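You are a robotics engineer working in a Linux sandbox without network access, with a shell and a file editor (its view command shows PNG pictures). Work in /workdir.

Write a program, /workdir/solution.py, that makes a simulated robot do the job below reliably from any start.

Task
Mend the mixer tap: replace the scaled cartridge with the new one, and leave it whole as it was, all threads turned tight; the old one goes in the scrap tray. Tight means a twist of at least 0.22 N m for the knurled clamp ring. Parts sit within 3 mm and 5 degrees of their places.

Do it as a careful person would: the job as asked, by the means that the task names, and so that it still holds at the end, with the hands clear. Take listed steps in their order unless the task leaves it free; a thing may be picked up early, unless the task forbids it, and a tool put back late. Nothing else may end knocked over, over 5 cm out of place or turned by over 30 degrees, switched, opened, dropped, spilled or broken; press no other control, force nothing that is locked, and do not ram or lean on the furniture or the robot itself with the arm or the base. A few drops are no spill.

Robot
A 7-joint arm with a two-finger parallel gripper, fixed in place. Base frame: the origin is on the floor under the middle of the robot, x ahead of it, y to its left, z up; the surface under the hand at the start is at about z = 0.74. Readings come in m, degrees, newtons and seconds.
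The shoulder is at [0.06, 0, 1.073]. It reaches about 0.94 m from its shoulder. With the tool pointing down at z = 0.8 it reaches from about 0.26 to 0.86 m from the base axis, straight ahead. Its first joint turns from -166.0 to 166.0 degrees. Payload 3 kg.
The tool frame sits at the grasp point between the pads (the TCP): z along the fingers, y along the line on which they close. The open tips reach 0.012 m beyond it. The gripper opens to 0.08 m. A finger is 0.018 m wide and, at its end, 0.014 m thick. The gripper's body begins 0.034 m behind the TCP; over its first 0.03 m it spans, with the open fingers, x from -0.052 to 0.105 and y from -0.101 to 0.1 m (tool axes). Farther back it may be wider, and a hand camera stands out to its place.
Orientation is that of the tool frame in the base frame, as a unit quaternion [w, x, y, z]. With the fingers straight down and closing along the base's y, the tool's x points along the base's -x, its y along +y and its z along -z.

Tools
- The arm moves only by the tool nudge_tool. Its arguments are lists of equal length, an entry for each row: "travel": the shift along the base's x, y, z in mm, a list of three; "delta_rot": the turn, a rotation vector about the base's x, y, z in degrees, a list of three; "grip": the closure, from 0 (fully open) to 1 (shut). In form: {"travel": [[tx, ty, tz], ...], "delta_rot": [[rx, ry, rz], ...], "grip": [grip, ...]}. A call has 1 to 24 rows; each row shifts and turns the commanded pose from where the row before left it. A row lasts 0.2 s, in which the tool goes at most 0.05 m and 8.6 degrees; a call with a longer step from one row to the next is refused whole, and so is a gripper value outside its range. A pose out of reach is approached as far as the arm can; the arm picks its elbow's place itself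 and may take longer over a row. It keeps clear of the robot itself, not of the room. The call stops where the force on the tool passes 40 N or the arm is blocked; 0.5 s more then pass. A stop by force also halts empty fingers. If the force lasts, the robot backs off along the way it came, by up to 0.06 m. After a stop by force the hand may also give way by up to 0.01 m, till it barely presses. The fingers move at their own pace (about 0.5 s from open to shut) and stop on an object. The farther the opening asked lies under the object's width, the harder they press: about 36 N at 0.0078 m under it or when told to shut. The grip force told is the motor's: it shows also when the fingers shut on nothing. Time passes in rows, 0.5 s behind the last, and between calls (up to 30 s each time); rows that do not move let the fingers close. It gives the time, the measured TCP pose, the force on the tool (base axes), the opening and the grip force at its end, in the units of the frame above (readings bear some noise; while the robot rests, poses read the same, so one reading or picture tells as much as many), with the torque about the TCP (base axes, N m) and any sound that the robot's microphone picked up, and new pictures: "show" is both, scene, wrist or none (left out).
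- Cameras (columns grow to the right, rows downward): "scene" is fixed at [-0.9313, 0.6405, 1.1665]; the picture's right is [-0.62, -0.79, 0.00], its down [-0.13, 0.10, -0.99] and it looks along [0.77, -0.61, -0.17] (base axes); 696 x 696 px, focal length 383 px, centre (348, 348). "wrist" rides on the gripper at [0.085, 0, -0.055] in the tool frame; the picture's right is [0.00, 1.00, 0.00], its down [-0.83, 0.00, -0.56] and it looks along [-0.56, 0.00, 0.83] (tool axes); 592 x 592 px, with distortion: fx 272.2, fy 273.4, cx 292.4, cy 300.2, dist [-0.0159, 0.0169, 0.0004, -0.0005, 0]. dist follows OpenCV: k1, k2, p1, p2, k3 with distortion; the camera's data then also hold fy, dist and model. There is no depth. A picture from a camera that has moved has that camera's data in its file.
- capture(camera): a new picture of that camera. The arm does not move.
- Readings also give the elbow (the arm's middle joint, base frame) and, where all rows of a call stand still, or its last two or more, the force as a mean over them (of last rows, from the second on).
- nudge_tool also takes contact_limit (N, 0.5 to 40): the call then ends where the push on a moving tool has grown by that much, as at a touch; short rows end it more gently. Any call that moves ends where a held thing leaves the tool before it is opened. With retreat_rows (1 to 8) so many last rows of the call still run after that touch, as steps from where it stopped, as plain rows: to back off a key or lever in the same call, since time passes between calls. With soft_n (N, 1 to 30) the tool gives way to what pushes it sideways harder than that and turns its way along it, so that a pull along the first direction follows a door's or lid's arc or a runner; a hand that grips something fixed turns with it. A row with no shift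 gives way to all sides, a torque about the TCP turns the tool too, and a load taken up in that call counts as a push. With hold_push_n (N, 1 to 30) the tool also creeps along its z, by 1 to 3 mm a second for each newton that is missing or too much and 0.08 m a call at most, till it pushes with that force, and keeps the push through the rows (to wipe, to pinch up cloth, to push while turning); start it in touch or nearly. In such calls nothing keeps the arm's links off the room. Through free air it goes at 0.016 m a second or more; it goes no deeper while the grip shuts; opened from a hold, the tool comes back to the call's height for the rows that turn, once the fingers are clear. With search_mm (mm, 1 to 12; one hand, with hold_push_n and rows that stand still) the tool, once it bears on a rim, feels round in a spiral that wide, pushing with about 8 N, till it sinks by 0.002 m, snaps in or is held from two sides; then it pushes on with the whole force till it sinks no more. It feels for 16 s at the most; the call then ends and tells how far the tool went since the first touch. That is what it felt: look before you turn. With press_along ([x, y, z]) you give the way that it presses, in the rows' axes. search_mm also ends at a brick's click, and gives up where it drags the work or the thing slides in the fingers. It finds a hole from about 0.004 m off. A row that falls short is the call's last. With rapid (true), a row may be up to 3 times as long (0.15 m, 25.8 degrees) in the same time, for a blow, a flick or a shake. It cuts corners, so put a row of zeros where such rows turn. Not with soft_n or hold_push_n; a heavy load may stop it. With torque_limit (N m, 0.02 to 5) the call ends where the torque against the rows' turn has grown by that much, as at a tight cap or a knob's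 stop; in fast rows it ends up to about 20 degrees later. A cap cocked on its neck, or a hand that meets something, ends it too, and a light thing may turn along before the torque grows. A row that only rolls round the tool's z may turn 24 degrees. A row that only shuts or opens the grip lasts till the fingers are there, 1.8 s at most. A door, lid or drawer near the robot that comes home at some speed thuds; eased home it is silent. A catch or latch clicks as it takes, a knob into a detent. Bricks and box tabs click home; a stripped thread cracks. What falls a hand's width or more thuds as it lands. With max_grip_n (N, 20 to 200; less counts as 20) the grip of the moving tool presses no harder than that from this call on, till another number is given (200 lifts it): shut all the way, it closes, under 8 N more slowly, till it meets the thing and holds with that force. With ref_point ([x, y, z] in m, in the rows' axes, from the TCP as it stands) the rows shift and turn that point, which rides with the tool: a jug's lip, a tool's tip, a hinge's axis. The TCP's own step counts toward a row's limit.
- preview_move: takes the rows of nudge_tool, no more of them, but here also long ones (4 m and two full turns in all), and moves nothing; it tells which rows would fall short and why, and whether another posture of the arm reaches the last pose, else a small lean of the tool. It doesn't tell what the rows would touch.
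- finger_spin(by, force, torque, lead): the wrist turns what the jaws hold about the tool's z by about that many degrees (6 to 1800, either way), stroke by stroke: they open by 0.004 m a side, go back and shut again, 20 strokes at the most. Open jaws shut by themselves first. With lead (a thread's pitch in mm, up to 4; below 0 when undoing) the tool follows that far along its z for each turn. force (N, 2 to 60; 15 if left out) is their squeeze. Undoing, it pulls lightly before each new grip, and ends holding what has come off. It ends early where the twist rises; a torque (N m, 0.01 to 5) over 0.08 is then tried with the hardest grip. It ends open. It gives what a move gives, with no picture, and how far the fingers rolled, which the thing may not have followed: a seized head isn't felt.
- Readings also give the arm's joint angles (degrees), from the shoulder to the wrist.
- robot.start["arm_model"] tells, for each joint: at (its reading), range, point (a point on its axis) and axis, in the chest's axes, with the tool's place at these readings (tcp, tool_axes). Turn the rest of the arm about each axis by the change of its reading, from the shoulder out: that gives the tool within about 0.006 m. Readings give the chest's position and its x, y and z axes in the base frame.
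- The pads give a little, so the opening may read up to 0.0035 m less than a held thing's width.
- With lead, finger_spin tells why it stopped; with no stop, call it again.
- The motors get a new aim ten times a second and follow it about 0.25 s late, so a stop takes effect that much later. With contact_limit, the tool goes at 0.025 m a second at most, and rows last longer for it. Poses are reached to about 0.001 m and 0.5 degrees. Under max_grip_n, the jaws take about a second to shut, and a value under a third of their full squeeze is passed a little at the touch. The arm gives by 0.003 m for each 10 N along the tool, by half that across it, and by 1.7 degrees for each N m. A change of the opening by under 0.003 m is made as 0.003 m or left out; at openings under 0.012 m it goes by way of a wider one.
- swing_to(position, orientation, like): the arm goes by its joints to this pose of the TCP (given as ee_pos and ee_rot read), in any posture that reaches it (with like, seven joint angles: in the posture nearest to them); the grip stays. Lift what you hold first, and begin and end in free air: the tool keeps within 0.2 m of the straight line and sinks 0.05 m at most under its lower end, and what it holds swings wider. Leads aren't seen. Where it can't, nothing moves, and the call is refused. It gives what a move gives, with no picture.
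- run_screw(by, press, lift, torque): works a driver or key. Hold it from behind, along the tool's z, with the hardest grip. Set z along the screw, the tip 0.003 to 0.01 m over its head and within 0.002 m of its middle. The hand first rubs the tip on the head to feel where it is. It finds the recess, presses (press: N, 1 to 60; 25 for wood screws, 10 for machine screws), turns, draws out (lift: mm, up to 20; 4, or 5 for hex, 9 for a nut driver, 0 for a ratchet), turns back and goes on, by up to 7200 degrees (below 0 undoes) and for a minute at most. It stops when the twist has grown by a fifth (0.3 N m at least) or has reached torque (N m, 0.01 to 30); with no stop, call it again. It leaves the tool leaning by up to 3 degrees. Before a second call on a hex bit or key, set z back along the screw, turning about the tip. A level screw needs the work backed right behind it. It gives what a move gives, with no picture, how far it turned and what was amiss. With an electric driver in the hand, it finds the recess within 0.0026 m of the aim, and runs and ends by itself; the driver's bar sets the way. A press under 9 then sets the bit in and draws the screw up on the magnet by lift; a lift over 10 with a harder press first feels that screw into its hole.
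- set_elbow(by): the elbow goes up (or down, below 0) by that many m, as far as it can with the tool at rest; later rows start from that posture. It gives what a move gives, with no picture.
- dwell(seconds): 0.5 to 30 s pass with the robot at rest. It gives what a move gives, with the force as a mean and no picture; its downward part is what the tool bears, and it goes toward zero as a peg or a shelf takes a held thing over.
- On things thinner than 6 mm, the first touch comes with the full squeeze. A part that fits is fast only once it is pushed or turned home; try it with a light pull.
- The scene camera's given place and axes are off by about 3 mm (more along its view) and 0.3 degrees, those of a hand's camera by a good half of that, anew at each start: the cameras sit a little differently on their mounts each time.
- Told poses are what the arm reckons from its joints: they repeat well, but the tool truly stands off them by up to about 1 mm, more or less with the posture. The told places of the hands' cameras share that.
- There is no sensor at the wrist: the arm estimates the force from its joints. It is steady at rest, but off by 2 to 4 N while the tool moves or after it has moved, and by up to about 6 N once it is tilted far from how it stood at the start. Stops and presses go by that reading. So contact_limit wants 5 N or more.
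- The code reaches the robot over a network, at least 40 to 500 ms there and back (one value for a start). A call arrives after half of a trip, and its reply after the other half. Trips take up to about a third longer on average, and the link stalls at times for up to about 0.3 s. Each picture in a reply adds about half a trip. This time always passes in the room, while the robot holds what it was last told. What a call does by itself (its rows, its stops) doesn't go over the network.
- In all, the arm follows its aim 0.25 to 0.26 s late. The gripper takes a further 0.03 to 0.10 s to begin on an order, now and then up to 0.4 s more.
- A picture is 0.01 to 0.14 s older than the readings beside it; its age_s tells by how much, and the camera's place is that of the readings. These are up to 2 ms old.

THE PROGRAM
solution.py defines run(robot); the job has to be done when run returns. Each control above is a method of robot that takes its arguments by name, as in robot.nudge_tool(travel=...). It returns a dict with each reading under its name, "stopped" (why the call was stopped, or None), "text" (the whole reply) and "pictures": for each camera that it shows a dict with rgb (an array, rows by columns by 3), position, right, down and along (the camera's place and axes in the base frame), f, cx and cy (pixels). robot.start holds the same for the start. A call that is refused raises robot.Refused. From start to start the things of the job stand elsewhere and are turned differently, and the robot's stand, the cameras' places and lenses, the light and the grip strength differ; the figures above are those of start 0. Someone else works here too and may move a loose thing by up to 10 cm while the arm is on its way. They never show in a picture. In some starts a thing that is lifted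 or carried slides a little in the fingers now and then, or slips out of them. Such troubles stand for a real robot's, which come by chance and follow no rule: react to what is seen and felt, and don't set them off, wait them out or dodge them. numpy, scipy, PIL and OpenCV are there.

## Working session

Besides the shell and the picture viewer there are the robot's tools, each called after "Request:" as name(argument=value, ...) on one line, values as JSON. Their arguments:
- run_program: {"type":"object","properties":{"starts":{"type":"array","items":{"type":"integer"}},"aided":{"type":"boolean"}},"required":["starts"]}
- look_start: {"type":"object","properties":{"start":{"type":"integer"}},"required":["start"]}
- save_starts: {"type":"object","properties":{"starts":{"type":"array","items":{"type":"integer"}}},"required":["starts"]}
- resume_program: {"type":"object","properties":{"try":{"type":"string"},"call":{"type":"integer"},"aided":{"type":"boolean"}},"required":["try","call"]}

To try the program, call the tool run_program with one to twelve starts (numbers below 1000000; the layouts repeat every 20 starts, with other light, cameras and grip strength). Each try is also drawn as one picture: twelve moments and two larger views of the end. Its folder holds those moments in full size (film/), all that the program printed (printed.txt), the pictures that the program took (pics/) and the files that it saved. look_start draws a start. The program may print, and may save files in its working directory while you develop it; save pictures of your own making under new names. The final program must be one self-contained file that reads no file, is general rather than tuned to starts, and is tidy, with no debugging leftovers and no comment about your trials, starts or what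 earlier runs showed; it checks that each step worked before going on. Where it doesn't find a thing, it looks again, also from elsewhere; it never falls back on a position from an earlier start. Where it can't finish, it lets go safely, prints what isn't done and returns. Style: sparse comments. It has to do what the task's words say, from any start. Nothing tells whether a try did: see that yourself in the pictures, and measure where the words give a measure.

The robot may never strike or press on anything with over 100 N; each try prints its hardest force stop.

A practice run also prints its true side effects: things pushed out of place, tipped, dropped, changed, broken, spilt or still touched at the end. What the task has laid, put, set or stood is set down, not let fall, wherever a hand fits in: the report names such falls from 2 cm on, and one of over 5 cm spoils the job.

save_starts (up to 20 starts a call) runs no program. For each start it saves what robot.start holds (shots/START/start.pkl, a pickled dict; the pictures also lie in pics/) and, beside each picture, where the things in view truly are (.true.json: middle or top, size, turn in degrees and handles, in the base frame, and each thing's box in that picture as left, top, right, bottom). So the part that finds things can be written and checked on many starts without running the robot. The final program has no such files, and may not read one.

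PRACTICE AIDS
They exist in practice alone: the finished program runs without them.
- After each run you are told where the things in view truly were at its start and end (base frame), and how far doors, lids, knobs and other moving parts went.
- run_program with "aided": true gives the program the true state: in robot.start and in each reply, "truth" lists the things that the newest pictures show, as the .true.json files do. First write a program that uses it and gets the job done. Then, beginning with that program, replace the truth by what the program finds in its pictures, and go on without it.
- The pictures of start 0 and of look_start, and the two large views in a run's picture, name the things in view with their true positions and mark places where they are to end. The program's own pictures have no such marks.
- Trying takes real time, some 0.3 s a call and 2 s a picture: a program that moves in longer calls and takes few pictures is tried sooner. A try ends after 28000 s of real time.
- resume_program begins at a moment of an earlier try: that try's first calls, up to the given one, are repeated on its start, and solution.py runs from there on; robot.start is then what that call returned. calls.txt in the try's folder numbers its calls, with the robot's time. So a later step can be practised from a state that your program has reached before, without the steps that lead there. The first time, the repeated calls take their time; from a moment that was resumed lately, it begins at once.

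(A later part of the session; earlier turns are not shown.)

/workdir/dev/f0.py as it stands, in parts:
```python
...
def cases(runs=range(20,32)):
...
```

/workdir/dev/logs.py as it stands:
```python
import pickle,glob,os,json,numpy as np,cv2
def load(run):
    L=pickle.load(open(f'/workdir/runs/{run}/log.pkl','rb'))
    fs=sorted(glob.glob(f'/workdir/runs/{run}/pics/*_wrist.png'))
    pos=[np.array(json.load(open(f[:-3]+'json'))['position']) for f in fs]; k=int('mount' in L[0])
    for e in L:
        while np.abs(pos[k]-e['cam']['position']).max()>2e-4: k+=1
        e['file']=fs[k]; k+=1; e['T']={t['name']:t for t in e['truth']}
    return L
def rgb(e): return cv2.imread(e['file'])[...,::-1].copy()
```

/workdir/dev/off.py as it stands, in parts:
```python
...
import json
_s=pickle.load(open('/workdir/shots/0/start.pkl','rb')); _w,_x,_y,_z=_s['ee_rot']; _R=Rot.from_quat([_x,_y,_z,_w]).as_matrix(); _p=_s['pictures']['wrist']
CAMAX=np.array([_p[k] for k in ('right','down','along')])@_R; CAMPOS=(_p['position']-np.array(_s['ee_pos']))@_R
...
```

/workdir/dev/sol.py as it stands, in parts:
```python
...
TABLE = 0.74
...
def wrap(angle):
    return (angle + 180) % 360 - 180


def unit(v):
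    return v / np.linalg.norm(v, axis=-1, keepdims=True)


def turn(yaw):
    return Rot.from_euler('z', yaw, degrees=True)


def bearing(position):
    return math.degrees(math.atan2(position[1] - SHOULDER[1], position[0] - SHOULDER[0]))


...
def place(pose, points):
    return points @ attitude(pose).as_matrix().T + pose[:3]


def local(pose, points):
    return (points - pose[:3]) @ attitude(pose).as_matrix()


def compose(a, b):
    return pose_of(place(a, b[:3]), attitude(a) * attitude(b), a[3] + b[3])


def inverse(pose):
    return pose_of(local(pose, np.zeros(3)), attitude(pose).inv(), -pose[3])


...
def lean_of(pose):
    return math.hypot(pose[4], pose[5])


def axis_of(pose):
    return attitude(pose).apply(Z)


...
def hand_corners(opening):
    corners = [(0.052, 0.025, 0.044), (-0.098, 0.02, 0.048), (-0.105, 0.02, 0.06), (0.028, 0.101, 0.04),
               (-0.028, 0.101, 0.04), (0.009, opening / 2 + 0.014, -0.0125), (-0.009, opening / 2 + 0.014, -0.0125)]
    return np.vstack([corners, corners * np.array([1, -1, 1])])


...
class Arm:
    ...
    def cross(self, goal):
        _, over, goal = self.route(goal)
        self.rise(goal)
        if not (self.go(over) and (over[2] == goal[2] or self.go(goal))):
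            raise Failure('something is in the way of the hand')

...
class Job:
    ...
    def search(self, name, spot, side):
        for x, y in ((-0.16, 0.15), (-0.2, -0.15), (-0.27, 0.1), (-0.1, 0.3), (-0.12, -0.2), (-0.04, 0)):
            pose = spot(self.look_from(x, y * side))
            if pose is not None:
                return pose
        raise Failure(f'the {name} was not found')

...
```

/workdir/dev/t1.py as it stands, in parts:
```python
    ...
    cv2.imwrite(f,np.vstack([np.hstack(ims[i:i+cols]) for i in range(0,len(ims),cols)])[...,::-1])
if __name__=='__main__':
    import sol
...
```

```bash
cd /workdir; for s in 22 23 24 25 26 27 28 29 30 31 32 33; do echo == $s; grep -h "survey shroud\|lay_down\|DROP" runs/023_start$s/printed.txt | cut -c1-215; done; for s in 20 21; do echo == $s; grep -h "survey shroud\|lay_down\|DROP" runs/022_start$s/printed.txt | cut -c1-215; done
```

```text
== 22
 198.1   DROP clamp ring
 470.5   DROP shroud
 492.6   survey shroud at [-194  122   10] -> [-243  119   28] lean 47 sup 0.18 #75 TRUE [-406  166 -731] tilt 180
 525.0   survey shroud at [-275   15   15] -> [-282  -21   15] lean 83 sup 0.32 #81 TRUE [-406  166 -731] tilt 180
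 551.8   survey shroud at [  0   0 125] -> [ -2  -3 121] lean 93 sup 0.33 #85 TRUE [-406  166 -731] tilt 180
 579.5   survey shroud at [-275  -15   15] -> [-288  -51   19] lean 103 sup 0.36 #89 TRUE [-406  166 -731] tilt 180
 608.3   survey shroud at [  70 -290   15] -> [  51 -319    6] lean 97 sup 0.50 #93 TRUE [-406  166 -731] tilt 180
 631.6   survey shroud at [-275  -45   15] -> [-291  -35   30] lean 101 sup 0.32 #97 TRUE [-406  166 -731] tilt 180
== 23
  55.5   DROP lever
 116.5   DROP shroud
 147.5   survey shroud at [-105  -85   15] -> [-115  -85   22] lean 35 sup 0.61 #31 TRUE [-115  -84   21] tilt 34
 178.6    lay_down view -> None J [5.0, 22.9, 17.3, 145.6, 53.1, 26.6, -149.0] hand [414.8 187.1 760.3 y119.5 24.2 13.7] lean 28 F [2.1, -0.7, 2.6] part lean 0 low 0.2
 201.2   survey shroud at [-210  126   10] -> [-209  127    9] lean 1 sup 0.71 #37 TRUE [-208  128    9] tilt 0
 286.8   DROP clamp ring
 374.8   DROP new cartridge
 464.7    lay_down view -> None J [-77.1, -64.2, 121.5, 136.9, 27.9, 27.8, 91.4] hand [497.5 154.7 773.0 y-65.2 -40.3 -18.6] lean 44 F [1.2, -0.5, 2.1] part lean 15 low 9.5
 708.4   DROP lever
== 24
  92.9   DROP shroud
 126.6   survey shroud at [-150 -170   15] -> [-164 -171    9] lean 179 sup 0.64 #26 TRUE [-164 -170    9] tilt 180
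 160.9    lay_down raised Failure('something is in the way of the hand') w 0.0472
== 25
  54.4   DROP lever
 156.6    lay_down view -> None J [-122.1, 34.7, 23.0, 134.7, 48.5, 54.9, 21.4] hand [135.0 -396.9 763.5 y-164.7 15.4 -56.1] lean 58 F [2.1, -1.7, 0.3] part lean 4 low 1.0
 211.1   DROP shroud
 240.7   survey shroud at [-110   55   15] -> [-115   44    9] lean 180 sup 0.64 #41 TRUE [-116   45    9] tilt 180
 277.2    lay_down view -> None J [-57.5, 60.6, -40.4, 96.8, -29.7, 48.4, -40.0] hand [-94.0 -628.3 779.1 y-21.3 6.4 57.5] lean 58 F [-0.9, 3.4, 1.6] part lean 90 low 11.4
 301.0   survey shroud at [-219 -231   35] -> [-246 -245    9] lean 179 sup 0.62 #47 TRUE [-245 -245    9] tilt 180
 332.8    lay_down view -> None J [-74.3, 71.7, -31.9, 59.0, 4.3, 105.7, -22.5] hand [-42.2 -576.0 783.3 y-78.9 52.7 20.4] lean 57 F [-2.8, 0.3, 3.3] part lean 91 low 19.3
 356.3   survey shroud at [-217 -147   43] -> [-242 -131   17] lean 56 sup 0.37 #53 TRUE [-250 -135    9] tilt 180
 385.4   survey shroud at [-240 -120   15] -> [-250 -136    8] lean 179 sup 0.63 #59 TRUE [-250 -135    9] tilt 180
 416.6    lay_down view -> None J [-53.5, 62.8, -48.3, 102.8, -32.7, 30.4, -74.9] hand [-113.0 -645.4 785.4 y22.9 -7.8 57.0] lean 58 F [-1.1, 2.9, 2.0] part lean 90 low 18.3
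 442.3   survey shroud at [-217 -260   42] -> [-229 -282   10] lean 175 sup 0.49 #65 TRUE [-228 -281    9] tilt 180
 470.4   survey shroud at [-240 -290   15] -> [-229 -282    8] lean 179 sup 0.64 #71 TRUE [-228 -281    9] tilt 180
 501.1    lay_down raised Failure('something is in the way of the hand') w 0.0467
== 26
  71.0   DROP lever
 156.4    lay_down view -> None J [-28.8, 37.3, 21.7, 125.9, 44.2, 3.1, -86.9] hand [624.5 -93.9 759.6 y29.9 11.2 -19.3] lean 22 F [0.2, -0.9, 0.6] part lean 1 low 0.4
 331.7   DROP clamp ring
 409.7    lay_down view -> None J [-28.0, 31.5, 26.1, 132.4, -54.5, 33.7, -30.4] hand [536.8 -4.2 756.8 y75.2 -13.3 3.4] lean 14 F [-1.3, -1.0, 1.3] part lean 1 low 1.0
 502.2   DROP new cartridge
 619.3    lay_down view -> None J [55.2, 38.1, -14.6, 120.5, -10.9, 85.8, -14.0] hand [360.9 172.2 790.8 y59.6 -57.0 33.2] lean 66 F [0.4, -1.6, 1.1] part lean 10 low 2.1
 753.6   DROP clamp ring
 938.9   DROP shroud
 965.0   survey shroud at [-189  123    9] -> [-237  124   35] lean 50 sup 0.18 #117 TRUE [-93  90   9] tilt 0
 999.6   survey shroud at [-95  90  15] -> [-93  91   9] lean 1 sup 0.72 #123 TRUE [-93  90   9] tilt 0
== 27
 102.4   DROP shroud
 369.2   DROP clamp ring
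 644.6   DROP lever
 717.2    lay_down view -> None J [63.9, 25.1, -27.6, 144.2, 75.6, 53.5, -164.4] hand [327.1 278.3 767.1 y133.4 28.9 27.7] lean 40 F [2.9, -1.5, 2.7] part lean 90 low 0.4
 797.8    lay_down view -> None J [43.3, 40.4, -1.8, 113.5, -12.4, 77.1, -8.3] hand [395.0 239.6 755.7 y58.2 -44.3 27.4] lean 52 F [0.2, 2.0, 1.5] part lean 31 low 0.0
== 28
  91.6   DROP shroud
 125.4   survey shroud at [-130 -110   15] -> [-127 -105    9] lean 0 sup 0.70 #26 TRUE [-126 -105    9] tilt 0
 249.4   DROP old cartridge
 319.0    lay_down view -> None J [-85.5, 70.3, 60.0, 128.4, -23.6, 17.8, -82.2] hand [610.5 -76.2 792.8 y60.4 43.3 -25.0] lean 50 F [-1.5, 2.7, -0.3] part lean 1 low 3.2
== 29
 175.1   DROP clamp ring
== 30
 250.4   DROP old cartridge
 317.9    lay_down view -> None J [-20.7, 25.4, 20.8, 149.0, -11.1, 5.8, -68.7] hand [486.0 48.9 757.8 y77.9 7.7 -1.6] lean 8 F [2.3, 0.0, 1.1] part lean 91 low 1.0
 458.4    lay_down view -> None J [21.8, 57.3, -33.8, 89.4, 6.0, 62.4, -50.2] hand [664.0 -129.1 759.6 y42.2 -21.6 23.8] lean 32 F [-1.1, 0.4, 3.8] part lean 89 low 0.6
 553.0    lay_down view -> None J [8.1, 22.7, -1.1, 147.9, 2.5, 9.4, -70.5] hand [487.1 48.4 760.1 y75.0 0.0 -0.0] lean 0 F [1.1, -1.6, 1.5] part lean 90 low 3.2
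 622.5    lay_down view -> None J [-3.8, 48.4, -22.8, 105.7, 90.1, 70.2, 33.0] hand [663.0 -128.4 762.6 y-120.5 48.3 -28.5] lean 56 F [1.6, 0.4, 1.7] part lean 9 low 2.9
== 31
 241.7   DROP old cartridge
 330.0    lay_down view -> None J [45.9, 10.3, -11.6, 160.1, -14.9, 17.8, -26.2] hand [344.2 189.2 787.9 y75.1 -9.6 2.3] lean 10 F [0.9, 0.2, -1.3] part lean 1 low 0.9
 637.4   DROP lever
 706.2    lay_down view -> None J [0.9, 26.5, 30.0, 144.9, -77.9, 59.7, 0.6] hand [416.2 117.8 767.0 y99.6 -41.7 -17.1] lean 45 F [1.3, 1.7, -2.4] part lean 90 low 1.7
 888.3    lay_down view -> None J [43.7, 64.3, -51.4, 97.9, 28.5, 74.6, -47.0] hand [591.8 -58.8 756.2 y27.7 -17.6 33.9] lean 38 F [1.0, -2.3, -0.6] part lean 31 low -0.4
== 32
  54.7   DROP lever
 221.1   DROP clamp ring
 276.8   DROP old cartridge
 365.1    lay_down view -> None J [-13.7, 35.7, 12.2, 115.8, 44.3, 54.1, 37.9] hand [595.3 81.2 791.8 y-75.5 42.5 11.2] lean 44 F [-0.4, -1.6, 0.1] part lean 1 low 5.8
 563.0     lay_down view -> None J [-1.8, 56.4, -6.3, 74.2, 31.0, 55.8, -114.6] hand [790.8 -30.9 787.6 y90.2 19.9 0.1] lean 20 F [-1.0, 1.1, -1.2] part lean 1 low 2.2
== 33
  55.8   DROP lever
 128.0    lay_down view -> None J [38.1, 20.9, -5.0, 153.1, 0.9, 7.2, -57.7] hand [397.1 208.9 757.6 y90.2 -1.9 -0.0] lean 2 F [0.0, -1.3, 1.0] part lean 1 low -0.2
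 183.1   DROP shroud
 230.5   survey shroud at [ -55 -110   15] -> [ -56 -103   10] lean 179 sup 0.61 #40 TRUE [ -57 -103    9] tilt 180
 266.8    lay_down view -> None J [36.1, 41.2, -20.1, 120.1, -65.5, 52.7, -28.1] hand [590.8 13.1 766.4 y104.4 -58.1 -14.6] lean 60 F [-0.8, -4.1, 3.3] part lean 90 low -0.9
 292.3   survey shroud at [-216 -187   23] -> [-221 -180   22] lean 88 sup 0.41 #46 TRUE [-223 -181   24] tilt 90
 320.7   survey shroud at [-220 -180   15] -> [-221 -180   23] lean 88 sup 0.40 #52 TRUE [-223 -181   24] tilt 90
 344.2   survey shroud at [  0   0 125] -> False sup 0.00 #56 TRUE [-223 -181   24] tilt 90
 369.3   survey shroud at [-240 -160   15] -> [-222 -180   24] lean 90 sup 0.44 #60 TRUE [-223 -181   24] tilt 90
 392.5   survey shroud at [-130  170   15] -> [-120  180   18] lean 86 sup 0.31 #64 TRUE [-223 -181   24] tilt 90
 416.7   survey shroud at [-95 170  15] -> [-119  180   17] lean 87 sup 0.31 #68 TRUE [-223 -181   24] tilt 90
 447.4    lay_down raised Lost() w 0.0
 466.7   survey shroud at [-222 -180   24] -> [-269 -183   10] lean 101 sup 0.33 #74 TRUE [ -36 -125    9] tilt 180
 496.2   survey shroud at [ -40 -115   15] -> [ -36 -125    9] lean 179 sup 0.58 #80 TRUE [ -36 -125    9] tilt 180
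 532.3    lay_down view -> None J [42.8, 48.0, -31.7, 115.9, -63.1, 46.9, -30.9] hand [626.8 -21.8 769.6 y105.5 -61.4 -17.5] lean 64 F [-1.0, -3.2, 2.6] part lean 109 low -0.4
 558.0   survey shroud at [-215 -236   23] -> [-229 -259   10] lean 180 sup 0.55 #86 TRUE [-231 -260    9] tilt 180
 602.3   survey shroud at [-229 -259   10] -> [-280 -257   14] lean 83 sup 0.21 #91 TRUE [-187 -209    9] tilt 180
 631.4   survey shroud at [-270  110   15] -> [-286   88   18] lean 97 sup 0.32 #97 TRUE [-187 -209    9] tilt 180
 661.3   survey shroud at [  0   0 125] -> False sup 0.00 #101 TRUE [-187 -209    9] tilt 180
 686.7   survey shroud at [-270   80   15] -> [-288   55   19] lean 100 sup 0.32 #105 TRUE [-187 -209    9] tilt 180
 712.4   survey shroud at [-175 -215   15] -> [-186 -208    9] lean 180 sup 0.58 #109 TRUE [-187 -209    9] tilt 180
 748.7    lay_down view -> None J [10.0, 38.5, 6.1, 120.7, -81.7, 63.2, -18.8] hand [591.0 12.7 763.5 y102.5 -55.7 -17.6] lean 58 F [-0.5, -4.4, 0.7] part lean 90 low -1.8
 774.5   survey shroud at [-215 -181   22] -> [-231 -207    9] lean 179 sup 0.57 #115 TRUE [-231 -207    9] tilt 180
 806.3    lay_down raised Lost() w 0.0
 831.1   survey shroud at [-231 -207    9] -> [-282 -207    8] lean 78 sup 0.42 #121 TRUE [-244  -22    9] tilt 180
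 866.1   survey shroud at [-230  -30   15] -> [-244  -23    9] lean 179 sup 0.58 #127 TRUE [-244  -22    9] tilt 180
 902.9    lay_down view -> None J [-0.1, 36.1, -5.5, 119.2, 99.0, 29.5, -136.8] hand [644.0 -39.3 763.6 y40.6 25.1 -28.9] lean 38 F [1.0, -0.9, 2.3] part lean 90 low -0.8
 925.8   survey shroud at [-203 -249   23] -> [-201 -244   24] lean 89 sup 0.46 #133 TRUE [-202 -244   24] tilt 90
 955.5   survey shroud at [-200 -250   15] -> [-208 -246   24] lean 33 sup 0.28 #139 TRUE [-202 -244   24] tilt 90
 979.7   survey shroud at [  0   0 125] -> False sup 0.00 #143 TRUE [-202 -244   24] tilt 90
1003.3   survey shroud at [  45 -300   15] -> [  26 -275   35] lean 64 sup 0.38 #147 TRUE [-202 -244   24] tilt 90
1027.0   survey shroud at [-270 -380   15] -> [-288 -414   17] lean 105 sup 0.32 #151 TRUE [-202 -244   24] tilt 90
1052.6   survey shroud at [ -60 -330   15] -> [ -37 -305   35] lean 63 sup 0.26 #155 TRUE [-202 -244   24] tilt 90
1097.0   survey shroud at [-201 -244   24] -> [-172 -242    9] lean 179 sup 0.59 #160 TRUE [-173 -242    9] tilt 180
1132.5    lay_down view -> None J [27.7, 39.3, -12.1, 120.1, -69.4, 54.9, -26.9] hand [590.8 13.4 764.7 y104.2 -56.0 -14.1] lean 58 F [-0.8, -2.8, 2.1] part lean 90 low -1.2
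1158.3   survey shroud at [-214 -182   22] -> [-229 -208   10] lean 180 sup 0.58 #166 TRUE [-230 -209    9] tilt 180
1193.4    lay_down view -> None J [22.9, 37.2, -4.5, 120.4, -65.8, 61.1, -36.7] hand [573.9 30.6 773.3 y109.8 -56.2 -9.1] lean 57 F [-0.7, -4.3, 0.7] part lean 91 low 9.5
1219.1   survey shroud at [-213 -158   33] -> [-229 -148   23] lean 87 sup 0.39 #172 TRUE [-231 -149   24] tilt 90
1249.4   survey shroud at [-220 -135   15] -> [-231 -148   25] lean 89 sup 0.43 #178 TRUE [-231 -149   24] tilt 90
1273.5   survey shroud at [  0   0 125] -> False sup 0.00 #182 TRUE [-231 -149   24] tilt 90
1299.7   survey shroud at [-245 -140   15] -> [-289 -144   19] lean 106 sup 0.47 #186 TRUE [-231 -149   24] tilt 90
1325.9   survey shroud at [-270 -380   15] -> [-282 -405    8] lean 76 sup 0.31 #190 TRUE [-231 -149   24] tilt 90
1350.3   survey shroud at [-225 -170   15] -> [-230 -148   24] lean 89 sup 0.45 #194 TRUE [-231 -149   24] tilt 90
1395.5   survey shroud at [-289 -144   19] -> [-251 -138   37] lean 111 sup 0.31 #199 TRUE [-231 -149   24] tilt 90
1424.3   survey shroud at [-225 -130   15] -> [-230 -148   24] lean 89 sup 0.45 #205 TRUE [-231 -149   24] tilt 90
1448.1   survey shroud at [  0   0 125] -> False sup 0.00 #209 TRUE [-231 -149   24] tilt 90
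1473.3   survey shroud at [-245 -150   15] -> [-230 -148   24] lean 89 sup 0.45 #213 TRUE [-231 -149   24] tilt 90
1498.8   survey shroud at [-270 -390   15] -> [-278 -425    8] lean 106 sup 0.28 #217 TRUE [-231 -149   24] tilt 90
1523.7   survey shroud at [-220 -165   15] -> [-230 -148   24] lean 89 sup 0.44 #221 TRUE [-231 -149   24] tilt 90
1560.1    lay_down view -> None J [132.2, -41.9, -132.6, 139.4, 22.3, 26.4, 49.5] hand [485.3 118.6 760.1 y-75.7 40.6 10.3] lean 42 F [2.0, 1.3, -0.3] part lean 6 low 3.4
== 20
 232.4   DROP new cartridge
 314.3    lay_down view -> None J [53.0, 29.0, -5.8, 146.2, -9.9, -13.4, 12.0] hand [380.2 365.9 764.2 y46.4 13.0 -12.3] lean 18 F [-0.5, 0.3, 0.5] part lean 90 low 1.8
 370.3    lay_down view -> None J [-46.9, 66.7, 64.5, 155.9, -159.7, 61.2, 107.8] hand [380.3 295.2 789.9 y29.8 23.8 -41.8] lean 48 F [2.5, 0.5, 0.6] part lean 1 low 1.8
 616.9   DROP shroud
 636.7   survey shroud at [-212   77   10] -> [-264   77   19] lean 96 sup 0.26 #102 TRUE [-65   5  79] tilt 176
 665.5   survey shroud at [-65   0  95] -> [-65   4  78] lean 176 sup 0.58 #108 TRUE [-65   5  79] tilt 176
 703.0    lay_down view -> None J [27.8, 47.0, 30.5, 114.2, -64.3, 91.6, -11.1] hand [412.0 291.8 765.6 y112.5 -57.5 -23.6] lean 62 F [2.1, 4.9, 1.8] part lean 55 low 2.8
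 726.5   survey shroud at [-193  140   28] -> [-188  160   10] lean 1 sup 0.71 #114 TRUE [-188  161    9] tilt 0
 796.0   DROP lever
 858.1    lay_down view -> None J [32.6, 25.4, 3.0, 142.4, -5.4, 12.1, -64.3] hand [429.3 274.0 758.4 y104.8 0.3 -0.0] lean 0 F [-0.4, 2.4, -1.6] part lean 2 low -0.5
== 21
  63.3   DROP lever
 144.8    lay_down view -> None J [29.8, 55.7, 15.1, 80.7, 33.3, 87.3, -105.9] hand [409.6 495.3 814.6 y133.8 12.3 59.6] lean 61 F [-1.4, -5.1, 2.1] part lean 90 low 1.4
 259.6    lay_down view -> None J [58.2, 31.9, 14.9, 130.5, -96.8, 16.9, 118.1] hand [160.2 496.2 756.4 y45.6 15.6 -15.6] lean 22 F [0.4, 0.7, -0.9] part lean 29 low -0.1
 452.4   DROP old cartridge
 547.5    lay_down view -> None J [40.7, 37.2, 52.9, 134.6, -79.2, 48.6, -39.5] hand [35.6 476.9 788.0 y195.1 5.1 -19.2] lean 20 F [0.4, 1.0, -1.5] part lean 1 low 2.4
 638.9   DROP new cartridge
 735.0    lay_down view -> None J [15.4, 73.1, 67.3, 150.0, -149.5, 83.9, 119.0] hand [34.1 476.8 787.3 y59.9 43.5 -25.0] lean 50 F [-0.8, 0.5, 1.9] part lean 1 low 1.9
```

```bash
cd /workdir; grep -H "left the tool" runs/*/printed.txt | sed 's/stopped in//; s/the held thing left the tool; the commanded pose is//; s/runs\///; s/\/printed.txt//' | cut -c1-150; grep -n "" runs/023_start33/printed.txt | sed -n '/ 416.7/,/ 466.7/p;/ 774.5/,/ 831.1/p' | cut -c1-250
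```

```text
016_start1:  ! 147.1  row 5:  now the measured one None
018_start20: 190.1   !  row 7:   thud  [754.1 148.7 927.4 y16.6 0.2 -0.1] [0.5, 0.2, 2.0]
019_start28: 303.7   !  row 7:   None  [650.6 177.6 927.5 y44.9 -1.6 0.9] [-2.0, 0.5, -0.3]
019_start32:  75.2   !  row 3:   None  [723.0 249.5 926.0 y45.2 -0.1 0.2] [-0.6, 1.1, -1.7]
019_start32:  92.8   !  row 6:   thud  [685.8 71.8 927.5 y45.2 -0.4 0.2] [0.0, 0.9, 0.5]
019_start33:  76.0   !  row 1:   None  [617.3 285.3 882.6 y45.0 0.2 0.1] [-0.1, -1.1, -0.8]
019_start33: 396.2   !  row 7:   None  [520.6 83.6 877.0 y40.0 -0.2 -0.1] [0.6, -0.3, -0.6]
019_start34: 167.3   !  row 7:   thud  [624.2 174.1 926.8 y145.8 0.3 0.3] [0.9, 0.2, -0.9]
021_start28: 256.9  !  row 1:   None  [652.6 178.6 926.9 y45.4 0.0 -0.1] [-1.3, 0.1, -1.2]
022_start20: 473.7   !  row 4:   None  [683.1 -5.7 833.1 y49.9 0.0 -0.4] [2.3, 0.5, -0.5]
023_start32: 192.0   !  row 4:   None  [722.7 249.7 887.6 y188.1 0.1 -0.2] [-1.0, 1.5, -1.6]
023_start33: 199.8   !  row 6:   thud  [581.7 115.3 927.0 y45.0 -0.1 0.7] [0.6, 0.7, 0.7]
023_start33: 447.4    !  row 17:  thud  [513.6 80.6 964.8 y-30.7 45.4 12.5] [0.3, -1.8, -1.5]
023_start33: 806.3    !  row 4:   thud  [450.5 154.5 869.9 y104.4 -56.2 -14.5] [0.6, -2.5, 3.1]
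023_start33:1073.9    !  row 5:   None  [664.2 -19.5 788.6 y51.1 -20.5 37.5] [-0.9, -0.6, -0.8]
61: 416.7   survey shroud at [-95 170  15] -> [-119  180   17] lean 87 sup 0.31 #68 TRUE [-223 -181   24] tilt 90
62: 416.7   turn_over shroud list0
63: 426.6    grasp_fallen shroud [584.7 10.3 764.4 y5.5 88.8 16.3] list0 -> ([588.5 -8.4 768.2 y98.7 36.9 11.0] 0.0465) 
64: 436.5    shut_on 0.0465 -> None w 0.0469 gf 33.3 J [25.4, 46.3, -38.7, 111.6, 65.5, 74.4, -152.5] hand [588.3 -8.2 768.2 y98.6 37.2 11.2] lean 39 F [0.4, 1.1, -0.7]
65: 441.5    take_fallen shroud [588.5 -8.4 768.2 y98.7 36.9 11.0] 0.0465 -> None held [9.0 -0.7 -14.0 y-90.0 -0.5 -50.5] #70
66: 447.4    ! stopped in row 17: the held thing left the tool; the commanded pose is thud  [513.6 80.6 964.8 y-30.7 45.4 12.5] [0.3, -1.8, -1.5]
67: 447.4    lay_down raised Lost() w 0.0
68: 450.8   turn_over  -> True 
69: 466.7   survey shroud at [-222 -180   24] -> [-269 -183   10] lean 101 sup 0.33 #74 TRUE [ -36 -125    9] tilt 180
95: 774.5   survey shroud at [-215 -181   22] -> [-231 -207    9] lean 179 sup 0.57 #115 TRUE [-231 -207    9] tilt 180
96: 774.5   turn_over shroud list0
97: 783.3    grasp_fallen shroud [598.7 -24.0 758.8 y-29.4 -112.8 139.5] list0 -> ([598.7 -24.0 757.8 y47.3 24.6 -22.8] 0.0465) 
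98: 794.1    shut_on 0.0465 -> None w 0.0473 gf 33.2 J [-10.7, 32.8, 7.4, 126.0, 90.5, 21.9, -138.9] hand [598.1 -23.9 758.1 y47.5 24.5 -22.6] lean 33 F [1.6, -2.0, 0.7]
99: 799.3    take_fallen shroud [598.7 -24.0 757.8 y47.3 24.6 -22.8] 0.0465 -> None held [1.2 -0.0 0.6 y-59.1 1.0 -147.8] #117
100: 806.3    ! stopped in row 4: the held thing left the tool; the commanded pose is  thud  [450.5 154.5 869.9 y104.4 -56.2 -14.5] [0.6, -2.5, 3.1]
101: 806.3    lay_down raised Lost() w 0.0
102: 811.3   turn_over  -> True 
103: 831.1   survey shroud at [-231 -207    9] -> [-282 -207    8] lean 78 sup 0.42 #121 TRUE [-244  -22    9] tilt 180
```

```bash
cd /workdir; cat > dev/g1.py <<'EOF'
from t1 import *
import re,glob
M=pickle.load(open('/workdir/shots/0/start.pkl','rb'))['arm_model']
J=M['joints'] if 'joints' in M else M
def fk(q):
    P=[np.array(j['point'],float) for j in J]+[np.array(M['tcp'],float)]; A=[np.array(j['axis'],float) for j in J]
    for i in range(7):
        R=Rot.from_rotvec(A[i]*(q[i]-J[i]['at']),degrees=True)
        for k in range(i+1,8): P[k]=P[i]+R.apply(P[k]-P[i])
        for k in range(i+1,7): A[k]=R.apply(A[k])
    return np.array(P)+[0,0,1.073],np.array(A)
def wrist(hand):
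    up, outward = axis_of(hand), turn(bearing(place(hand,0.21*Z))).apply(X)
    side = unit(np.cross(up, outward - 0.6*Z))
    joint = place(hand, 0.21 * Z) + 0.088*np.cross(up, side)
    return joint, side
if __name__=='__main__':
  print(M)
  for f in sorted(glob.glob('/workdir/runs/02[23]*/printed.txt')):
    for l in open(f):
        m=re.search(r'J (\[.*?\]) hand \[(.*?)\] lean (\d+)',l)
        if m and int(m[3])>=40:
            q=eval(m[1]); h=np.array([float(x) for x in m[2].replace('y','').split()]); h[:3]/=1000
            P,A=fk(q); up=axis_of(h); az=wrap(math.degrees(math.atan2(up[1],up[0]))-bearing(h))
            c=P[5]+A[5]*((P[7]-P[5])@A[5]); j,s=wrist(h)
            low=re.search(r'low (\S+)',l)
            print(f[14:25],l[:7],'lean',m[3],'az %4.0f'%az,'j6 z %.0f bulge z %.0f'%((c[2]-TABLE)*1000,(c[2]+0.075*A[5][2]-TABLE)*1000),'pred %.0f %.0f'%((j[2]-TABLE)*1000,(j[2]+0.075*s[2]-TABLE)*1000),'err',np.round((j-c)*1000),np.round((j+.075*s-c-.075*A[5])*1000),'fore',np.round(A[4],2)[2],low and low[1])
EOF
cd dev; python3 g1.py; grep -h "! stopped.*force\|in the way" ../runs/023*/printed.txt | cut -c1-200
```

```text
{'at': [56.83, -7.43, 0.58, 121.15, 0.37, 66.51, 57.71], 'range': [[-164.0, 164.0], [-99.0, 99.0], [-164.0, 164.0], [6.0, 174.0], [-164.0, 164.0], [-33.0, 179.0], [-209.0, 119.0]], 'point': [[0.06, 0.0, 0.0], [0.06, 0.0, 0.0], [0.0377, -0.0342, 0.3133], [0.0817, 0.0347, 0.324], [0.289, 0.3589, 0.245], [0.289, 0.3589, 0.245], [0.3359, 0.4328, 0.1377]], 'axis': [[0.0, 0.0, 1.0], [-0.8371, 0.5471, 0.0], [-0.0707, -0.1082, 0.9916], [-0.8426, 0.5386, -0.0013], [0.4935, 0.7711, -0.4024], [-0.8412, 0.5408, 0.0046], [-0.0061, -0.0009, -1.0]], 'slides': [False, False, False, False, False, False, False], 'tcp': [0.3353, 0.4327, 0.0377], 'tool_axes': [[-1.0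, 0.0077, 0.0061], [0.0077, 1.0, -0.001], [-0.0061, -0.0009, -1.0]]}
 178.6    ! stopped in row 12: the force on the tool changed by as much as was ask None  [414.8 187.1 760.3 y119.5 24.2 13.7] [2.1, -0.7, 2.6]
 160.9    ! stopped in row 6: the force on the tool passed its limit at 40 N (the  None  [312.2 326.7 801.8 y151.7 -27.3 -51.1] [-0.4, -1.4, 2.1]
 160.9    lay_down raised Failure('something is in the way of the hand') w 0.0472
 160.9   turn_over raised Failure('something is in the way of the hand') w 0.0472
 160.9  retrieve raised Failure('something is in the way of the hand') w 0.0472
 160.9 remove raised Failure('something is in the way of the hand') w 0.0472
Stopped: something is in the way of the hand. Not done: remove the shroud; remove the clamp ring; remove the old cartridge; fit the new cartridge; fit the clamp ring; fit the shroud; fit the lever.
 156.6    ! stopped in row 11: the force on the tool changed by as much as was ask None  [135.0 -396.9 763.5 y-164.7 15.4 -56.1] [2.1, -1.7, 0.3]
 277.2    ! stopped in row 8: the force on the tool changed by as much as was aske None  [-94.0 -628.3 779.1 y-21.3 6.4 57.5] [-0.9, 3.4, 1.6]
 332.8    ! stopped in row 3: the force on the tool changed by as much as was aske None  [-42.2 -576.0 783.3 y-78.9 52.7 20.4] [-2.8, 0.3, 3.3]
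 416.6    ! stopped in row 4: the force on the tool changed by as much as was aske None  [-113.0 -645.4 785.4 y22.9 -7.8 57.0] [-1.1, 2.9, 2.0]
 501.1    ! stopped in row 6: the force on the tool passed its limit at 58 N (the  None  [82.9 -451.1 815.3 y21.0 -9.1 55.5] [-1.0, 6.0, 1.5]
 501.1    lay_down raised Failure('something is in the way of the hand') w 0.0467
 501.1   turn_over raised Failure('something is in the way of the hand') w 0.0467
 501.1  retrieve raised Failure('something is in the way of the hand') w 0.0467
 501.1 remove raised Failure('something is in the way of the hand') w 0.0467
Stopped: something is in the way of the hand. Not done: remove the shroud; remove the clamp ring; remove the old cartridge; fit the new cartridge; fit the clamp ring; fit the shroud; fit the lever.
 156.4    ! stopped in row 12: the force on the tool changed by as much as was ask None  [624.5 -93.9 759.6 y29.9 11.2 -19.3] [0.2, -0.9, 0.6]
 409.7    ! stopped in row 11: the force on the tool changed by as much as was ask None  [536.8 -4.2 756.8 y75.2 -13.3 3.4] [-1.3, -1.0, 1.3]
 553.6    ! stopped in row 10: the force on the tool changed by as much as was ask None  [392.5 245.3 772.6 y11.3 -16.5 -17.3] [-1.4, -1.4, 2.6]
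 619.3    ! stopped in row 11: the force on the tool changed by as much as was ask None  [360.9 172.2 790.8 y59.6 -57.0 33.2] [0.4, -1.6, 1.1]
 319.0    ! stopped in row 11: the force on the tool changed by as much as was ask None  [610.5 -76.2 792.8 y60.4 43.3 -25.0] [-1.5, 2.7, -0.3]
 317.9    ! stopped in row 12: the force on the tool changed by as much as was ask None  [486.0 48.9 757.8 y77.9 7.7 -1.6] [2.3, 0.0, 1.1]
 361.9    ! stopped in row 4: the force on the tool changed by as much as was aske None  [491.0 33.2 791.2 y-102.1 -24.1 8.0] [0.4, 0.0, 0.8]
 553.0    ! stopped in row 12: the force on the tool changed by as much as was ask None  [487.1 48.4 760.1 y75.0 0.0 -0.0] [1.1, -1.6, 1.5]
 622.5    ! stopped in row 11: the force on the tool changed by as much as was ask None  [663.0 -128.4 762.6 y-120.5 48.3 -28.5] [1.6, 0.4, 1.7]
 330.0    ! stopped in row 12: the force on the tool changed by as much as was ask None  [344.2 189.2 787.9 y75.1 -9.6 2.3] [0.9, 0.2, -1.3]
 706.2    ! stopped in row 11: the force on the tool changed by as much as was ask None  [416.2 117.8 767.0 y99.6 -41.7 -17.1] [1.3, 1.7, -2.4]
 760.5    ! stopped in row 7: the force on the tool changed by as much as was aske None  [429.0 104.5 780.7 y131.1 31.0 19.0] [-0.6, -2.2, -2.7]
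 817.8    ! stopped in row 8: the force on the tool changed by as much as was aske None  [428.4 105.5 780.3 y-48.6 32.2 18.9] [0.4, -0.8, -0.6]
 888.3    ! stopped in row 12: the force on the tool changed by as much as was ask None  [591.8 -58.8 756.2 y27.7 -17.6 33.9] [1.0, -2.3, -0.6]
 365.1    ! stopped in row 10: the force on the tool changed by as much as was ask None  [595.3 81.2 791.8 y-75.5 42.5 11.2] [-0.4, -1.6, 0.1]
 563.0     ! stopped in row 11: the force on the tool changed by as much as was ask None  [790.8 -30.9 787.6 y90.2 19.9 0.1] [-1.0, 1.1, -1.2]
 128.0    ! stopped in row 12: the force on the tool changed by as much as was ask None  [397.1 208.9 757.6 y90.2 -1.9 -0.0] [0.0, -1.3, 1.0]
 266.8    ! stopped in row 11: the force on the tool changed by as much as was ask None  [590.8 13.1 766.4 y104.4 -58.1 -14.6] [-0.8, -4.1, 3.3]
 902.9    ! stopped in row 11: the force on the tool changed by as much as was ask None  [644.0 -39.3 763.6 y40.6 25.1 -28.9] [1.0, -0.9, 2.3]
1193.4    ! stopped in row 7: the force on the tool changed by as much as was aske None  [573.9 30.6 773.3 y109.8 -56.2 -9.1] [-0.7, -4.3, 0.7]
1560.1    ! stopped in row 11: the force on the tool changed by as much as was ask None  [485.3 118.6 760.1 y-75.7 40.6 10.3] [2.0, 1.3, -0.3]Traceback (most recent call last):
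  File "/workdir/dev/g1.py", line 24, in <module>
    P,A=fk(q); up=axis_of(h); az=wrap(math.degrees(math.atan2(up[1],up[0]))-bearing(h))
        ~~^^^
  File "/workdir/dev/g1.py", line 6, in fk
    P=[np.array(j['point'],float) for j in J]+[np.array(M['tcp'],float)]; A=[np.array(j['axis'],float) for j in J]
                ~^^^^^^^^^
TypeError: string indices must be integers, not 'str'
```

```bash
cd /workdir; python3 - <<'EOF'
import json
for s in (0,3,7):
    for t in json.load(open(f'/workdir/shots/{s}/pics/000_scene.true.json'))['things']: print(s,t['name'],t.get('centre',t.get('top')),t.get('size'))
EOF
cd dev; python3 - <<'EOF'
from f0 import *
for c in cases():
    p=local(c['tap'],np.array(c['t']['centre']))*1000
    print(c['s'],c['part'].name[:6],np.round(p).astype(int),c['t']['tilt'],end=' | ')
EOF
```

```text
0 new cartridge [0.387, 0.384, 0.774] [0.035, 0.037, 0.068]
0 mixer shroud [0.652, 0.32, 0.858] [0.047, 0.047, 0.019]
0 mixer lever [0.627, 0.295, 0.883] [0.044, 0.114, 0.03]
0 spare parts tray [0.479, 0.482, 0.745] [0.13, 0.13, 0.011]
3 new cartridge [0.435, 0.377, 0.778] [0.035, 0.037, 0.068]
3 mixer shroud [0.652, 0.249, 0.858] [0.047, 0.047, 0.019]
3 mixer lever [0.627, 0.224, 0.883] [0.044, 0.114, 0.03]
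3 scrap tray [0.8, 0.04, 0.744] [0.148, 0.128]
3 spare parts tray [0.422, 0.347, 0.745] [0.13, 0.13, 0.011]
3 yellow pyjama top [0.367, 0.727, 0.775] None
7 new cartridge [0.305, 0.477, 0.774] [0.035, 0.037, 0.068]
7 mixer shroud [0.617, 0.284, 0.858] [0.047, 0.047, 0.019]
7 mixer lever [0.592, 0.26, 0.883] [0.044, 0.114, 0.03]
7 scrap tray [0.715, 0.028, 0.744] [0.148, 0.128]
7 spare parts tray [0.396, 0.4, 0.745] [0.13, 0.13, 0.011]
20 lever [-231  116   15] 0 | 20 shroud [-119  -13    9] 180 | 20 clamp  [-117   62   10] 0 | 20 old ca [-45 153  18] 90 | 20 new ca [-118  204   34] 0 | 21 lever [-132  -63   14] 0 | 21 shroud [-196  -24   19] 137 | 21 clamp  [-28 166  20] 78 | 21 old ca [-166  197   17] 90 | 21 new ca [-131  152   33] 0 | 22 lever [-207  162   15] 0 | 22 shroud [-107  -79    9] 0 | 22 clamp  [-90 -92  19] 38 | 22 old ca [20 52 35] 90 | 22 new ca [ 45 161  17] 90 | 23 lever [-127 -142   17] 90 | 23 shroud [-52 121   9] 180 | 23 clamp  [-136  -43   10] 0 | 23 new ca [ 46 138  17] 90 | 24 lever [-142  -41   15] 0 | 24 shroud [-253 -182    9] 0 | 24 clamp  [-71 150   9] 180 | 24 old ca [ -93 -134   17] 90 | 24 new ca [-63 170  30] 88 | 25 lever [-127 -137   16] 51 | 25 shroud [-60 -75  20] 139 | 25 clamp  [-45 335  21] 90 | 25 old ca [-255   28   19] 90 | 25 new ca [ 29 230  17] 90 | 26 lever [-149  -74   12] 177 | 26 shroud [-62  79  19] 143 | 26 clamp  [-51 -58  26] 0 | 26 old ca [ -55 -122   17] 90 | 26 new ca [ 25 216  17] 90 | 27 lever [-107  -52   13] 23 | 27 shroud [-46  55  25] 0 | 27 old ca [-35 -98  18] 90 | 27 new ca [-140  113   18] 90 | 28 lever [-140 -167   12] 177 | 28 shroud [-188  -56    9] 180 | 28 clamp  [-80 126  21] 90 | 28 old ca [ -6   6 128] 18 | 29 lever [-79 255  19] 173 | 29 shroud [-158  138    9] 180 | 29 clamp  [-118  129   16] 21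 | 29 old ca [-90  17  20] 87 | 29 new ca [131 225  17] 90 | 30 lever [-139   74   15] 0 | 30 shroud [-164  132    9] 180 | 30 clamp  [-182 -169   10] 0 | 30 old ca [-78 128  17] 90 | 30 new ca [40 94 17] 90 | 31 lever [-103   35   11] 26 | 31 shroud [-93 -20   9] 180 | 31 clamp  [-39 -95  10] 0 | 31 old ca [118 139  18] 90 | 31 new ca [ 71 120  17] 90 | 
```

```bash
cd /workdir; python3 - <<'EOF'
s=open('dev/g1.py').read()
s=s.replace("J=M['joints'] if 'joints' in M else M","J=[dict(point=p,axis=a,at=t) for p,a,t in zip(M['point'],M['axis'],M['at'])]").replace("  print(M)\n","")
s=s.replace("c=P[5]+A[5]*((P[7]-P[5])@A[5])","c=P[5]")
open('dev/g1.py','w').write(s)
EOF
cd dev; python3 g1.py
```

```text
022_start20  354.1  lean 44 az    1 j6 z 230 bulge z 232 pred 232 232 err [-1.  4.  2.] [-0.  5. -0.] fore -0.77 None
022_start20  370.3  lean 48 az  167 j6 z 208 bulge z 155 pred 160 110 err [-44. -19. -49.] [-70.  33. -45.] fore -0.52 1.8
022_start20  687.9  lean 59 az -148 j6 z 268 bulge z 287 pred 212 275 err [-70.   0. -55.] [-104.   52.  -11.] fore -0.87 None
022_start20  703.0  lean 62 az   73 j6 z 198 bulge z 186 pred 179 132 err [-48.  -4. -20.] [-36.  20. -54.] fore -0.85 2.8
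022_start21  144.8  lean 61 az  -66 j6 z 234 bulge z 276 pred 232 278 err [ 4. -7. -2.] [  1. -10.   1.] fore -0.7 1.4
022_start21  716.9  lean 43 az   88 j6 z 224 bulge z 196 pred 207 164 err [-19. -29. -17.] [-39.  -7. -33.] fore -0.74 None
022_start21  735.0  lean 50 az  147 j6 z 212 bulge z 162 pred 184 127 err [ -4. -29. -28.] [-36. -18. -35.] fore -0.44 1.9
022_start22  273.0  lean 52 az  -77 j6 z 210 bulge z 233 pred 193 238 err [-27. -25. -17.] [-51. -14.   5.] fore -0.61 2.6
023_start23  448.4  lean 59 az   63 j6 z 189 bulge z 144 pred 194 152 err [4. 3. 5.] [ 2. -1.  8.] fore -0.72 None
023_start23  464.7  lean 44 az   95 j6 z 182 bulge z 130 pred 214 169 err [ 23. -20.  32.] [ -7. -42.  39.] fore -0.64 9.5
023_start25  156.6  lean 58 az  -85 j6 z 202 bulge z 225 pred 183 231 err [-25.  30. -19.] [-15.  54.   6.] fore -0.95 1.0
023_start25  277.2  lean 58 az   97 j6 z 192 bulge z 140 pred 189 134 err [ 6.  3. -3.] [ 7. -2. -6.] fore -0.72 11.4
023_start25  332.8  lean 57 az   31 j6 z 219 bulge z 185 pred 227 203 err [-13.  -4.   8.] [-10.   5.  18.] fore -0.53 19.3
023_start25  416.6  lean 58 az  113 j6 z 194 bulge z 139 pred 188 130 err [ 7.  6. -6.] [10. -1. -9.] fore -0.68 18.3
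023_start26  619.3  lean 66 az   30 j6 z 212 bulge z 196 pred 212 189 err [-5.  7. -0.] [-2.  8. -6.] fore -0.91 2.1
023_start27  701.4  lean 44 az  104 j6 z 229 bulge z 208 pred 202 155 err [-54.  -4. -27.] [-44.  40. -53.] fore -0.96 None
023_start27  717.2  lean 40 az  -92 j6 z 240 bulge z 253 pred 218 259 err [-16. -58. -22.] [-62. -56.   6.] fore -0.95 0.4
023_start27  797.8  lean 52 az   23 j6 z 212 bulge z 203 pred 212 197 err [-6.  8.  0.] [-2. 12. -6.] fore -0.9 0.0
023_start28  302.4  lean 45 az  -61 j6 z 222 bulge z 263 pred 232 267 err [ 5. 11. 10.] [16. 12.  4.] fore -0.57 None
023_start28  319.0  lean 50 az -112 j6 z 176 bulge z 233 pred 213 266 err [18. 20. 37.] [50. -2. 33.] fore -0.58 3.2
023_start30  622.5  lean 56 az -109 j6 z 199 bulge z 233 pred 171 227 err [-38.  -3. -28.] [-57.  26.  -6.] fore -0.84 2.9
023_start31  706.2  lean 45 az   94 j6 z 234 bulge z 223 pred 210 166 err [-61.   5. -23.] [-44.  47. -56.] fore -0.95 1.7
023_start32  365.1  lean 44 az  -84 j6 z 249 bulge z 281 pred 239 281 err [-14. -20. -11.] [-32. -13.  -0.] fore -0.87 5.8
023_start33  266.8  lean 60 az  103 j6 z 197 bulge z 167 pred 170 114 err [-38.  10. -27.] [-14.  32. -53.] fore -0.91 -0.9
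023_start33  532.3  lean 64 az  108 j6 z 188 bulge z 153 pred 160 101 err [-35.   7. -28.] [-11.  27. -52.] fore -0.86 -0.4
023_start33  748.7  lean 58 az  106 j6 z 201 bulge z 175 pred 169 113 err [-47.   9. -31.] [-21.  37. -62.] fore -0.93 -1.8
023_start33  888.4  lean 52 az  -42 j6 z 213 bulge z 221 pred 208 235 err [ -6. -27.  -4.] [-21. -27.  14.] fore -0.91 None
023_start33 1072.4  lean 43 az   32 j6 z 235 bulge z 216 pred 237 218 err [2. 1. 2.] [2. 1. 2.] fore -0.69 None
023_start33 1132.5  lean 58 az  103 j6 z 201 bulge z 172 pred 174 119 err [-40.  11. -27.] [-15.  35. -54.] fore -0.92 -1.2
023_start33 1193.4  lean 57 az   96 j6 z 212 bulge z 184 pred 188 135 err [-37.  13. -24.] [-14.  34. -49.] fore -0.92 9.5
023_start33 1560.1  lean 42 az  -91 j6 z 213 bulge z 251 pred 208 250 err [ -5. -11.  -5.] [-14.  -8.  -1.] fore -0.86 3.4
```

```bash
cd /workdir; cat > dev/g2.py <<'EOF'
from g1 import *
for run in sorted(glob.glob('/workdir/runs/02[23]*/printed.txt')):
    txt=open(run).read()
    tap=np.array([float(x) for x in re.search(r'calibrate  -> None \[(.*?)\]',txt)[1].replace('y','').split()]); tap[:3]/=1000
    lf=re.search(r'spot_leaflet.*-> \[(.*?)\]',txt)
    if lf: lf=np.array([float(x) for x in lf[1].replace('y','').split()]); lf[:3]/=1000; lf=compose(inverse(tap),lf)
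    for l in txt.split('\n'):
        m=re.search(r'lay_down.*J (\[.*?\]) hand \[(.*?)\] lean (\d+)',l) or re.search(r'passed its limit()().*None  \[(.*?)\]',l)
        if not m: continue
        if m[1]=='': h=np.array([float(x) for x in m[3].replace('y','').split()]); q=None
        else: q=eval(m[1]); h=np.array([float(x) for x in m[2].replace('y','').split()])
        h[:3]/=1000
        if lean_of(h)<40: continue
        low=re.search(r'low (\S+)',l); dn=local(h,h[:3]-Z)
        s='%s %s lean %.0f low %s | tcp %s down-in-hand %s corner %.0f'%(run[14:25],l[:7],lean_of(h),low and low[1],np.round(local(tap,h[:3])*1000).astype(int),dn,1000*(place(h,hand_corners(0.05))[:,2].min()-TABLE))
        s+=' flange %s'%np.round(local(tap,place(h,0.16*Z))*1000).astype(int)
        if q: P,A=fk(q); s+=' j6 %s tip %s'%(np.round(local(tap,P[5])*1000).astype(int),np.round(local(tap,P[5]+0.13*A[5])*1000).astype(int))
        print(s)
EOF
cd dev; python3 g2.py
```

```text
022_start20  370.3  lean 48 low 1.8 | tcp [-209  176   50] down-in-hand [-0.74  0.   -0.67] corner 9 flange [-324  207  157] j6 [-363  132  208] tip [-453  115  116]
022_start20  703.0  lean 62 low 2.8 | tcp [-189  151   25] down-in-hand [ 0.88 -0.   -0.47] corner 0 flange [-135  281  100] j6 [-149  288  198] tip [-262  349  177]
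022_start21  144.8  lean 61 low 1.4 | tcp [-191 -124   74] down-in-hand [-0.72 -0.5  -0.49] corner 18 flange [-219 -261  152] j6 [-274 -258  234] tip [-168 -238  306]
022_start21  735.0  lean 50 low 1.9 | tcp [-210  251   47] down-in-hand [-0.77 -0.   -0.64] corner 3 flange [-316  312  149] j6 [-362  250  212] tip [-457  232  124]
022_start22  273.0  lean 52 low 2.6 | tcp [-210 -251   18] down-in-hand [ 0.79 -0.   -0.61] corner 4 flange [-272 -361  117] j6 [-296 -333  209] tip [-176 -365  249]
023_start23  464.7  lean 44 low 9.5 | tcp [-175   43   33] down-in-hand [-0.7   0.   -0.71] corner -1 flange [-137  148  147] j6 [-209  208  182] tip [-180  296   91]
023_start24  160.9  lean 58 low None | tcp [-210   25   61] down-in-hand [ 0.85  0.   -0.53] corner 41 flange [-146  144  146]
023_start25  156.6  lean 58 low 1.0 | tcp [-210  101   23] down-in-hand [ 0.85  0.   -0.53] corner 3 flange [-278  -17  108] j6 [-303    2  202] tip [-186  -36  242]
023_start25  277.2  lean 58 low 11.4 | tcp [-209 -224   39] down-in-hand [ 0.82  0.22 -0.53] corner 15 flange [-103 -140  124] j6 [-138  -76  192] tip [-140   18  101]
023_start25  332.8  lean 57 low 19.3 | tcp [-210 -151   43] down-in-hand [ 0.82  0.15 -0.55] corner 21 flange [ -88 -205  131] j6 [ -70 -161  219] tip [ 10 -77 160]
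023_start25  416.6  lean 58 low 18.3 | tcp [-211 -250   45] down-in-hand [ 0.81 -0.22 -0.54] corner 21 flange [-129 -143  131] j6 [-180  -84  194] tip [-195    3   99]
023_start25  501.1  lean 56 low None | tcp [-209   26   75] down-in-hand [ 0.81 -0.17 -0.56] corner 53 flange [-131  134  164]
023_start26  619.3  lean 66 low 2.1 | tcp [-210  250   50] down-in-hand [ 0.91  0.   -0.41] corner 21 flange [-69 288 116] j6 [-67 311 212] tip [-86 436 183]
023_start27  717.2  lean 40 low 0.4 | tcp [-210  200   27] down-in-hand [-0.64 -0.   -0.77] corner 1 flange [-212   98  149] j6 [-234  133  240] tip [-108  157  262]
023_start27  797.8  lean 52 low 0.0 | tcp [-189  125   15] down-in-hand [ 0.79  0.   -0.61] corner 1 flange [-66 154 114] j6 [-86 163 211] tip [-104  291  196]
023_start28  319.0  lean 50 low 3.2 | tcp [-210 -150   52] down-in-hand [-0.77  0.01 -0.64] corner 8 flange [-328 -182  155] j6 [-393 -109  176] tip [-318  -70  275]
023_start30  622.5  lean 56 low 2.9 | tcp [-211 -224   22] down-in-hand [ 0.83 -0.   -0.56] corner 4 flange [-339 -257  111] j6 [-350 -210  199] tip [-285 -306  258]
023_start31  706.2  lean 45 low 1.7 | tcp [-209  125   27] down-in-hand [ 0.69  0.16 -0.71] corner 6 flange [-165  229  140] j6 [-193  211  234] tip [-303  278  214]
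023_start32  365.1  lean 44 low 5.8 | tcp [-209  -28   52] down-in-hand [ 0.69  0.   -0.72] corner 36 flange [-266 -124  167] j6 [-302  -82  249] tip [-185  -85  305]
023_start33  266.8  lean 60 low -0.9 | tcp [-211 -174   26] down-in-hand [ 0.87 -0.   -0.5 ] corner 3 flange [-140  -55  106] j6 [-174  -33  197] tip [-258   52  145]
023_start33  532.3  lean 64 low -0.4 | tcp [-210 -224   29] down-in-hand [ 0.9   0.01 -0.44] corner 2 flange [-140  -99  100] j6 [-175  -68  188] tip [-258   12  127]
023_start33  748.7  lean 58 low -1.8 | tcp [-211 -175   23] down-in-hand [ 0.85  0.07 -0.52] corner 1 flange [-148  -54  107] j6 [-180  -40  201] tip [-273   40  156]
023_start33 1132.5  lean 58 low -1.2 | tcp [-210 -174   24] down-in-hand [ 0.85 -0.   -0.53] corner 4 flange [-141  -58  110] j6 [-176  -39  201] tip [-260   48  151]
023_start33 1193.4  lean 57 low 9.5 | tcp [-210 -150   33] down-in-hand [ 0.82 -0.15 -0.55] corner 11 flange [-132  -41  120] j6 [-166  -21  212] tip [-242   72  164]
023_start33 1560.1  lean 42 low 3.4 | tcp [-211  -25   20] down-in-hand [ 0.67 -0.   -0.74] corner 5 flange [-265 -117  139] j6 [-317  -73  212] tip [-207  -53  278]
```

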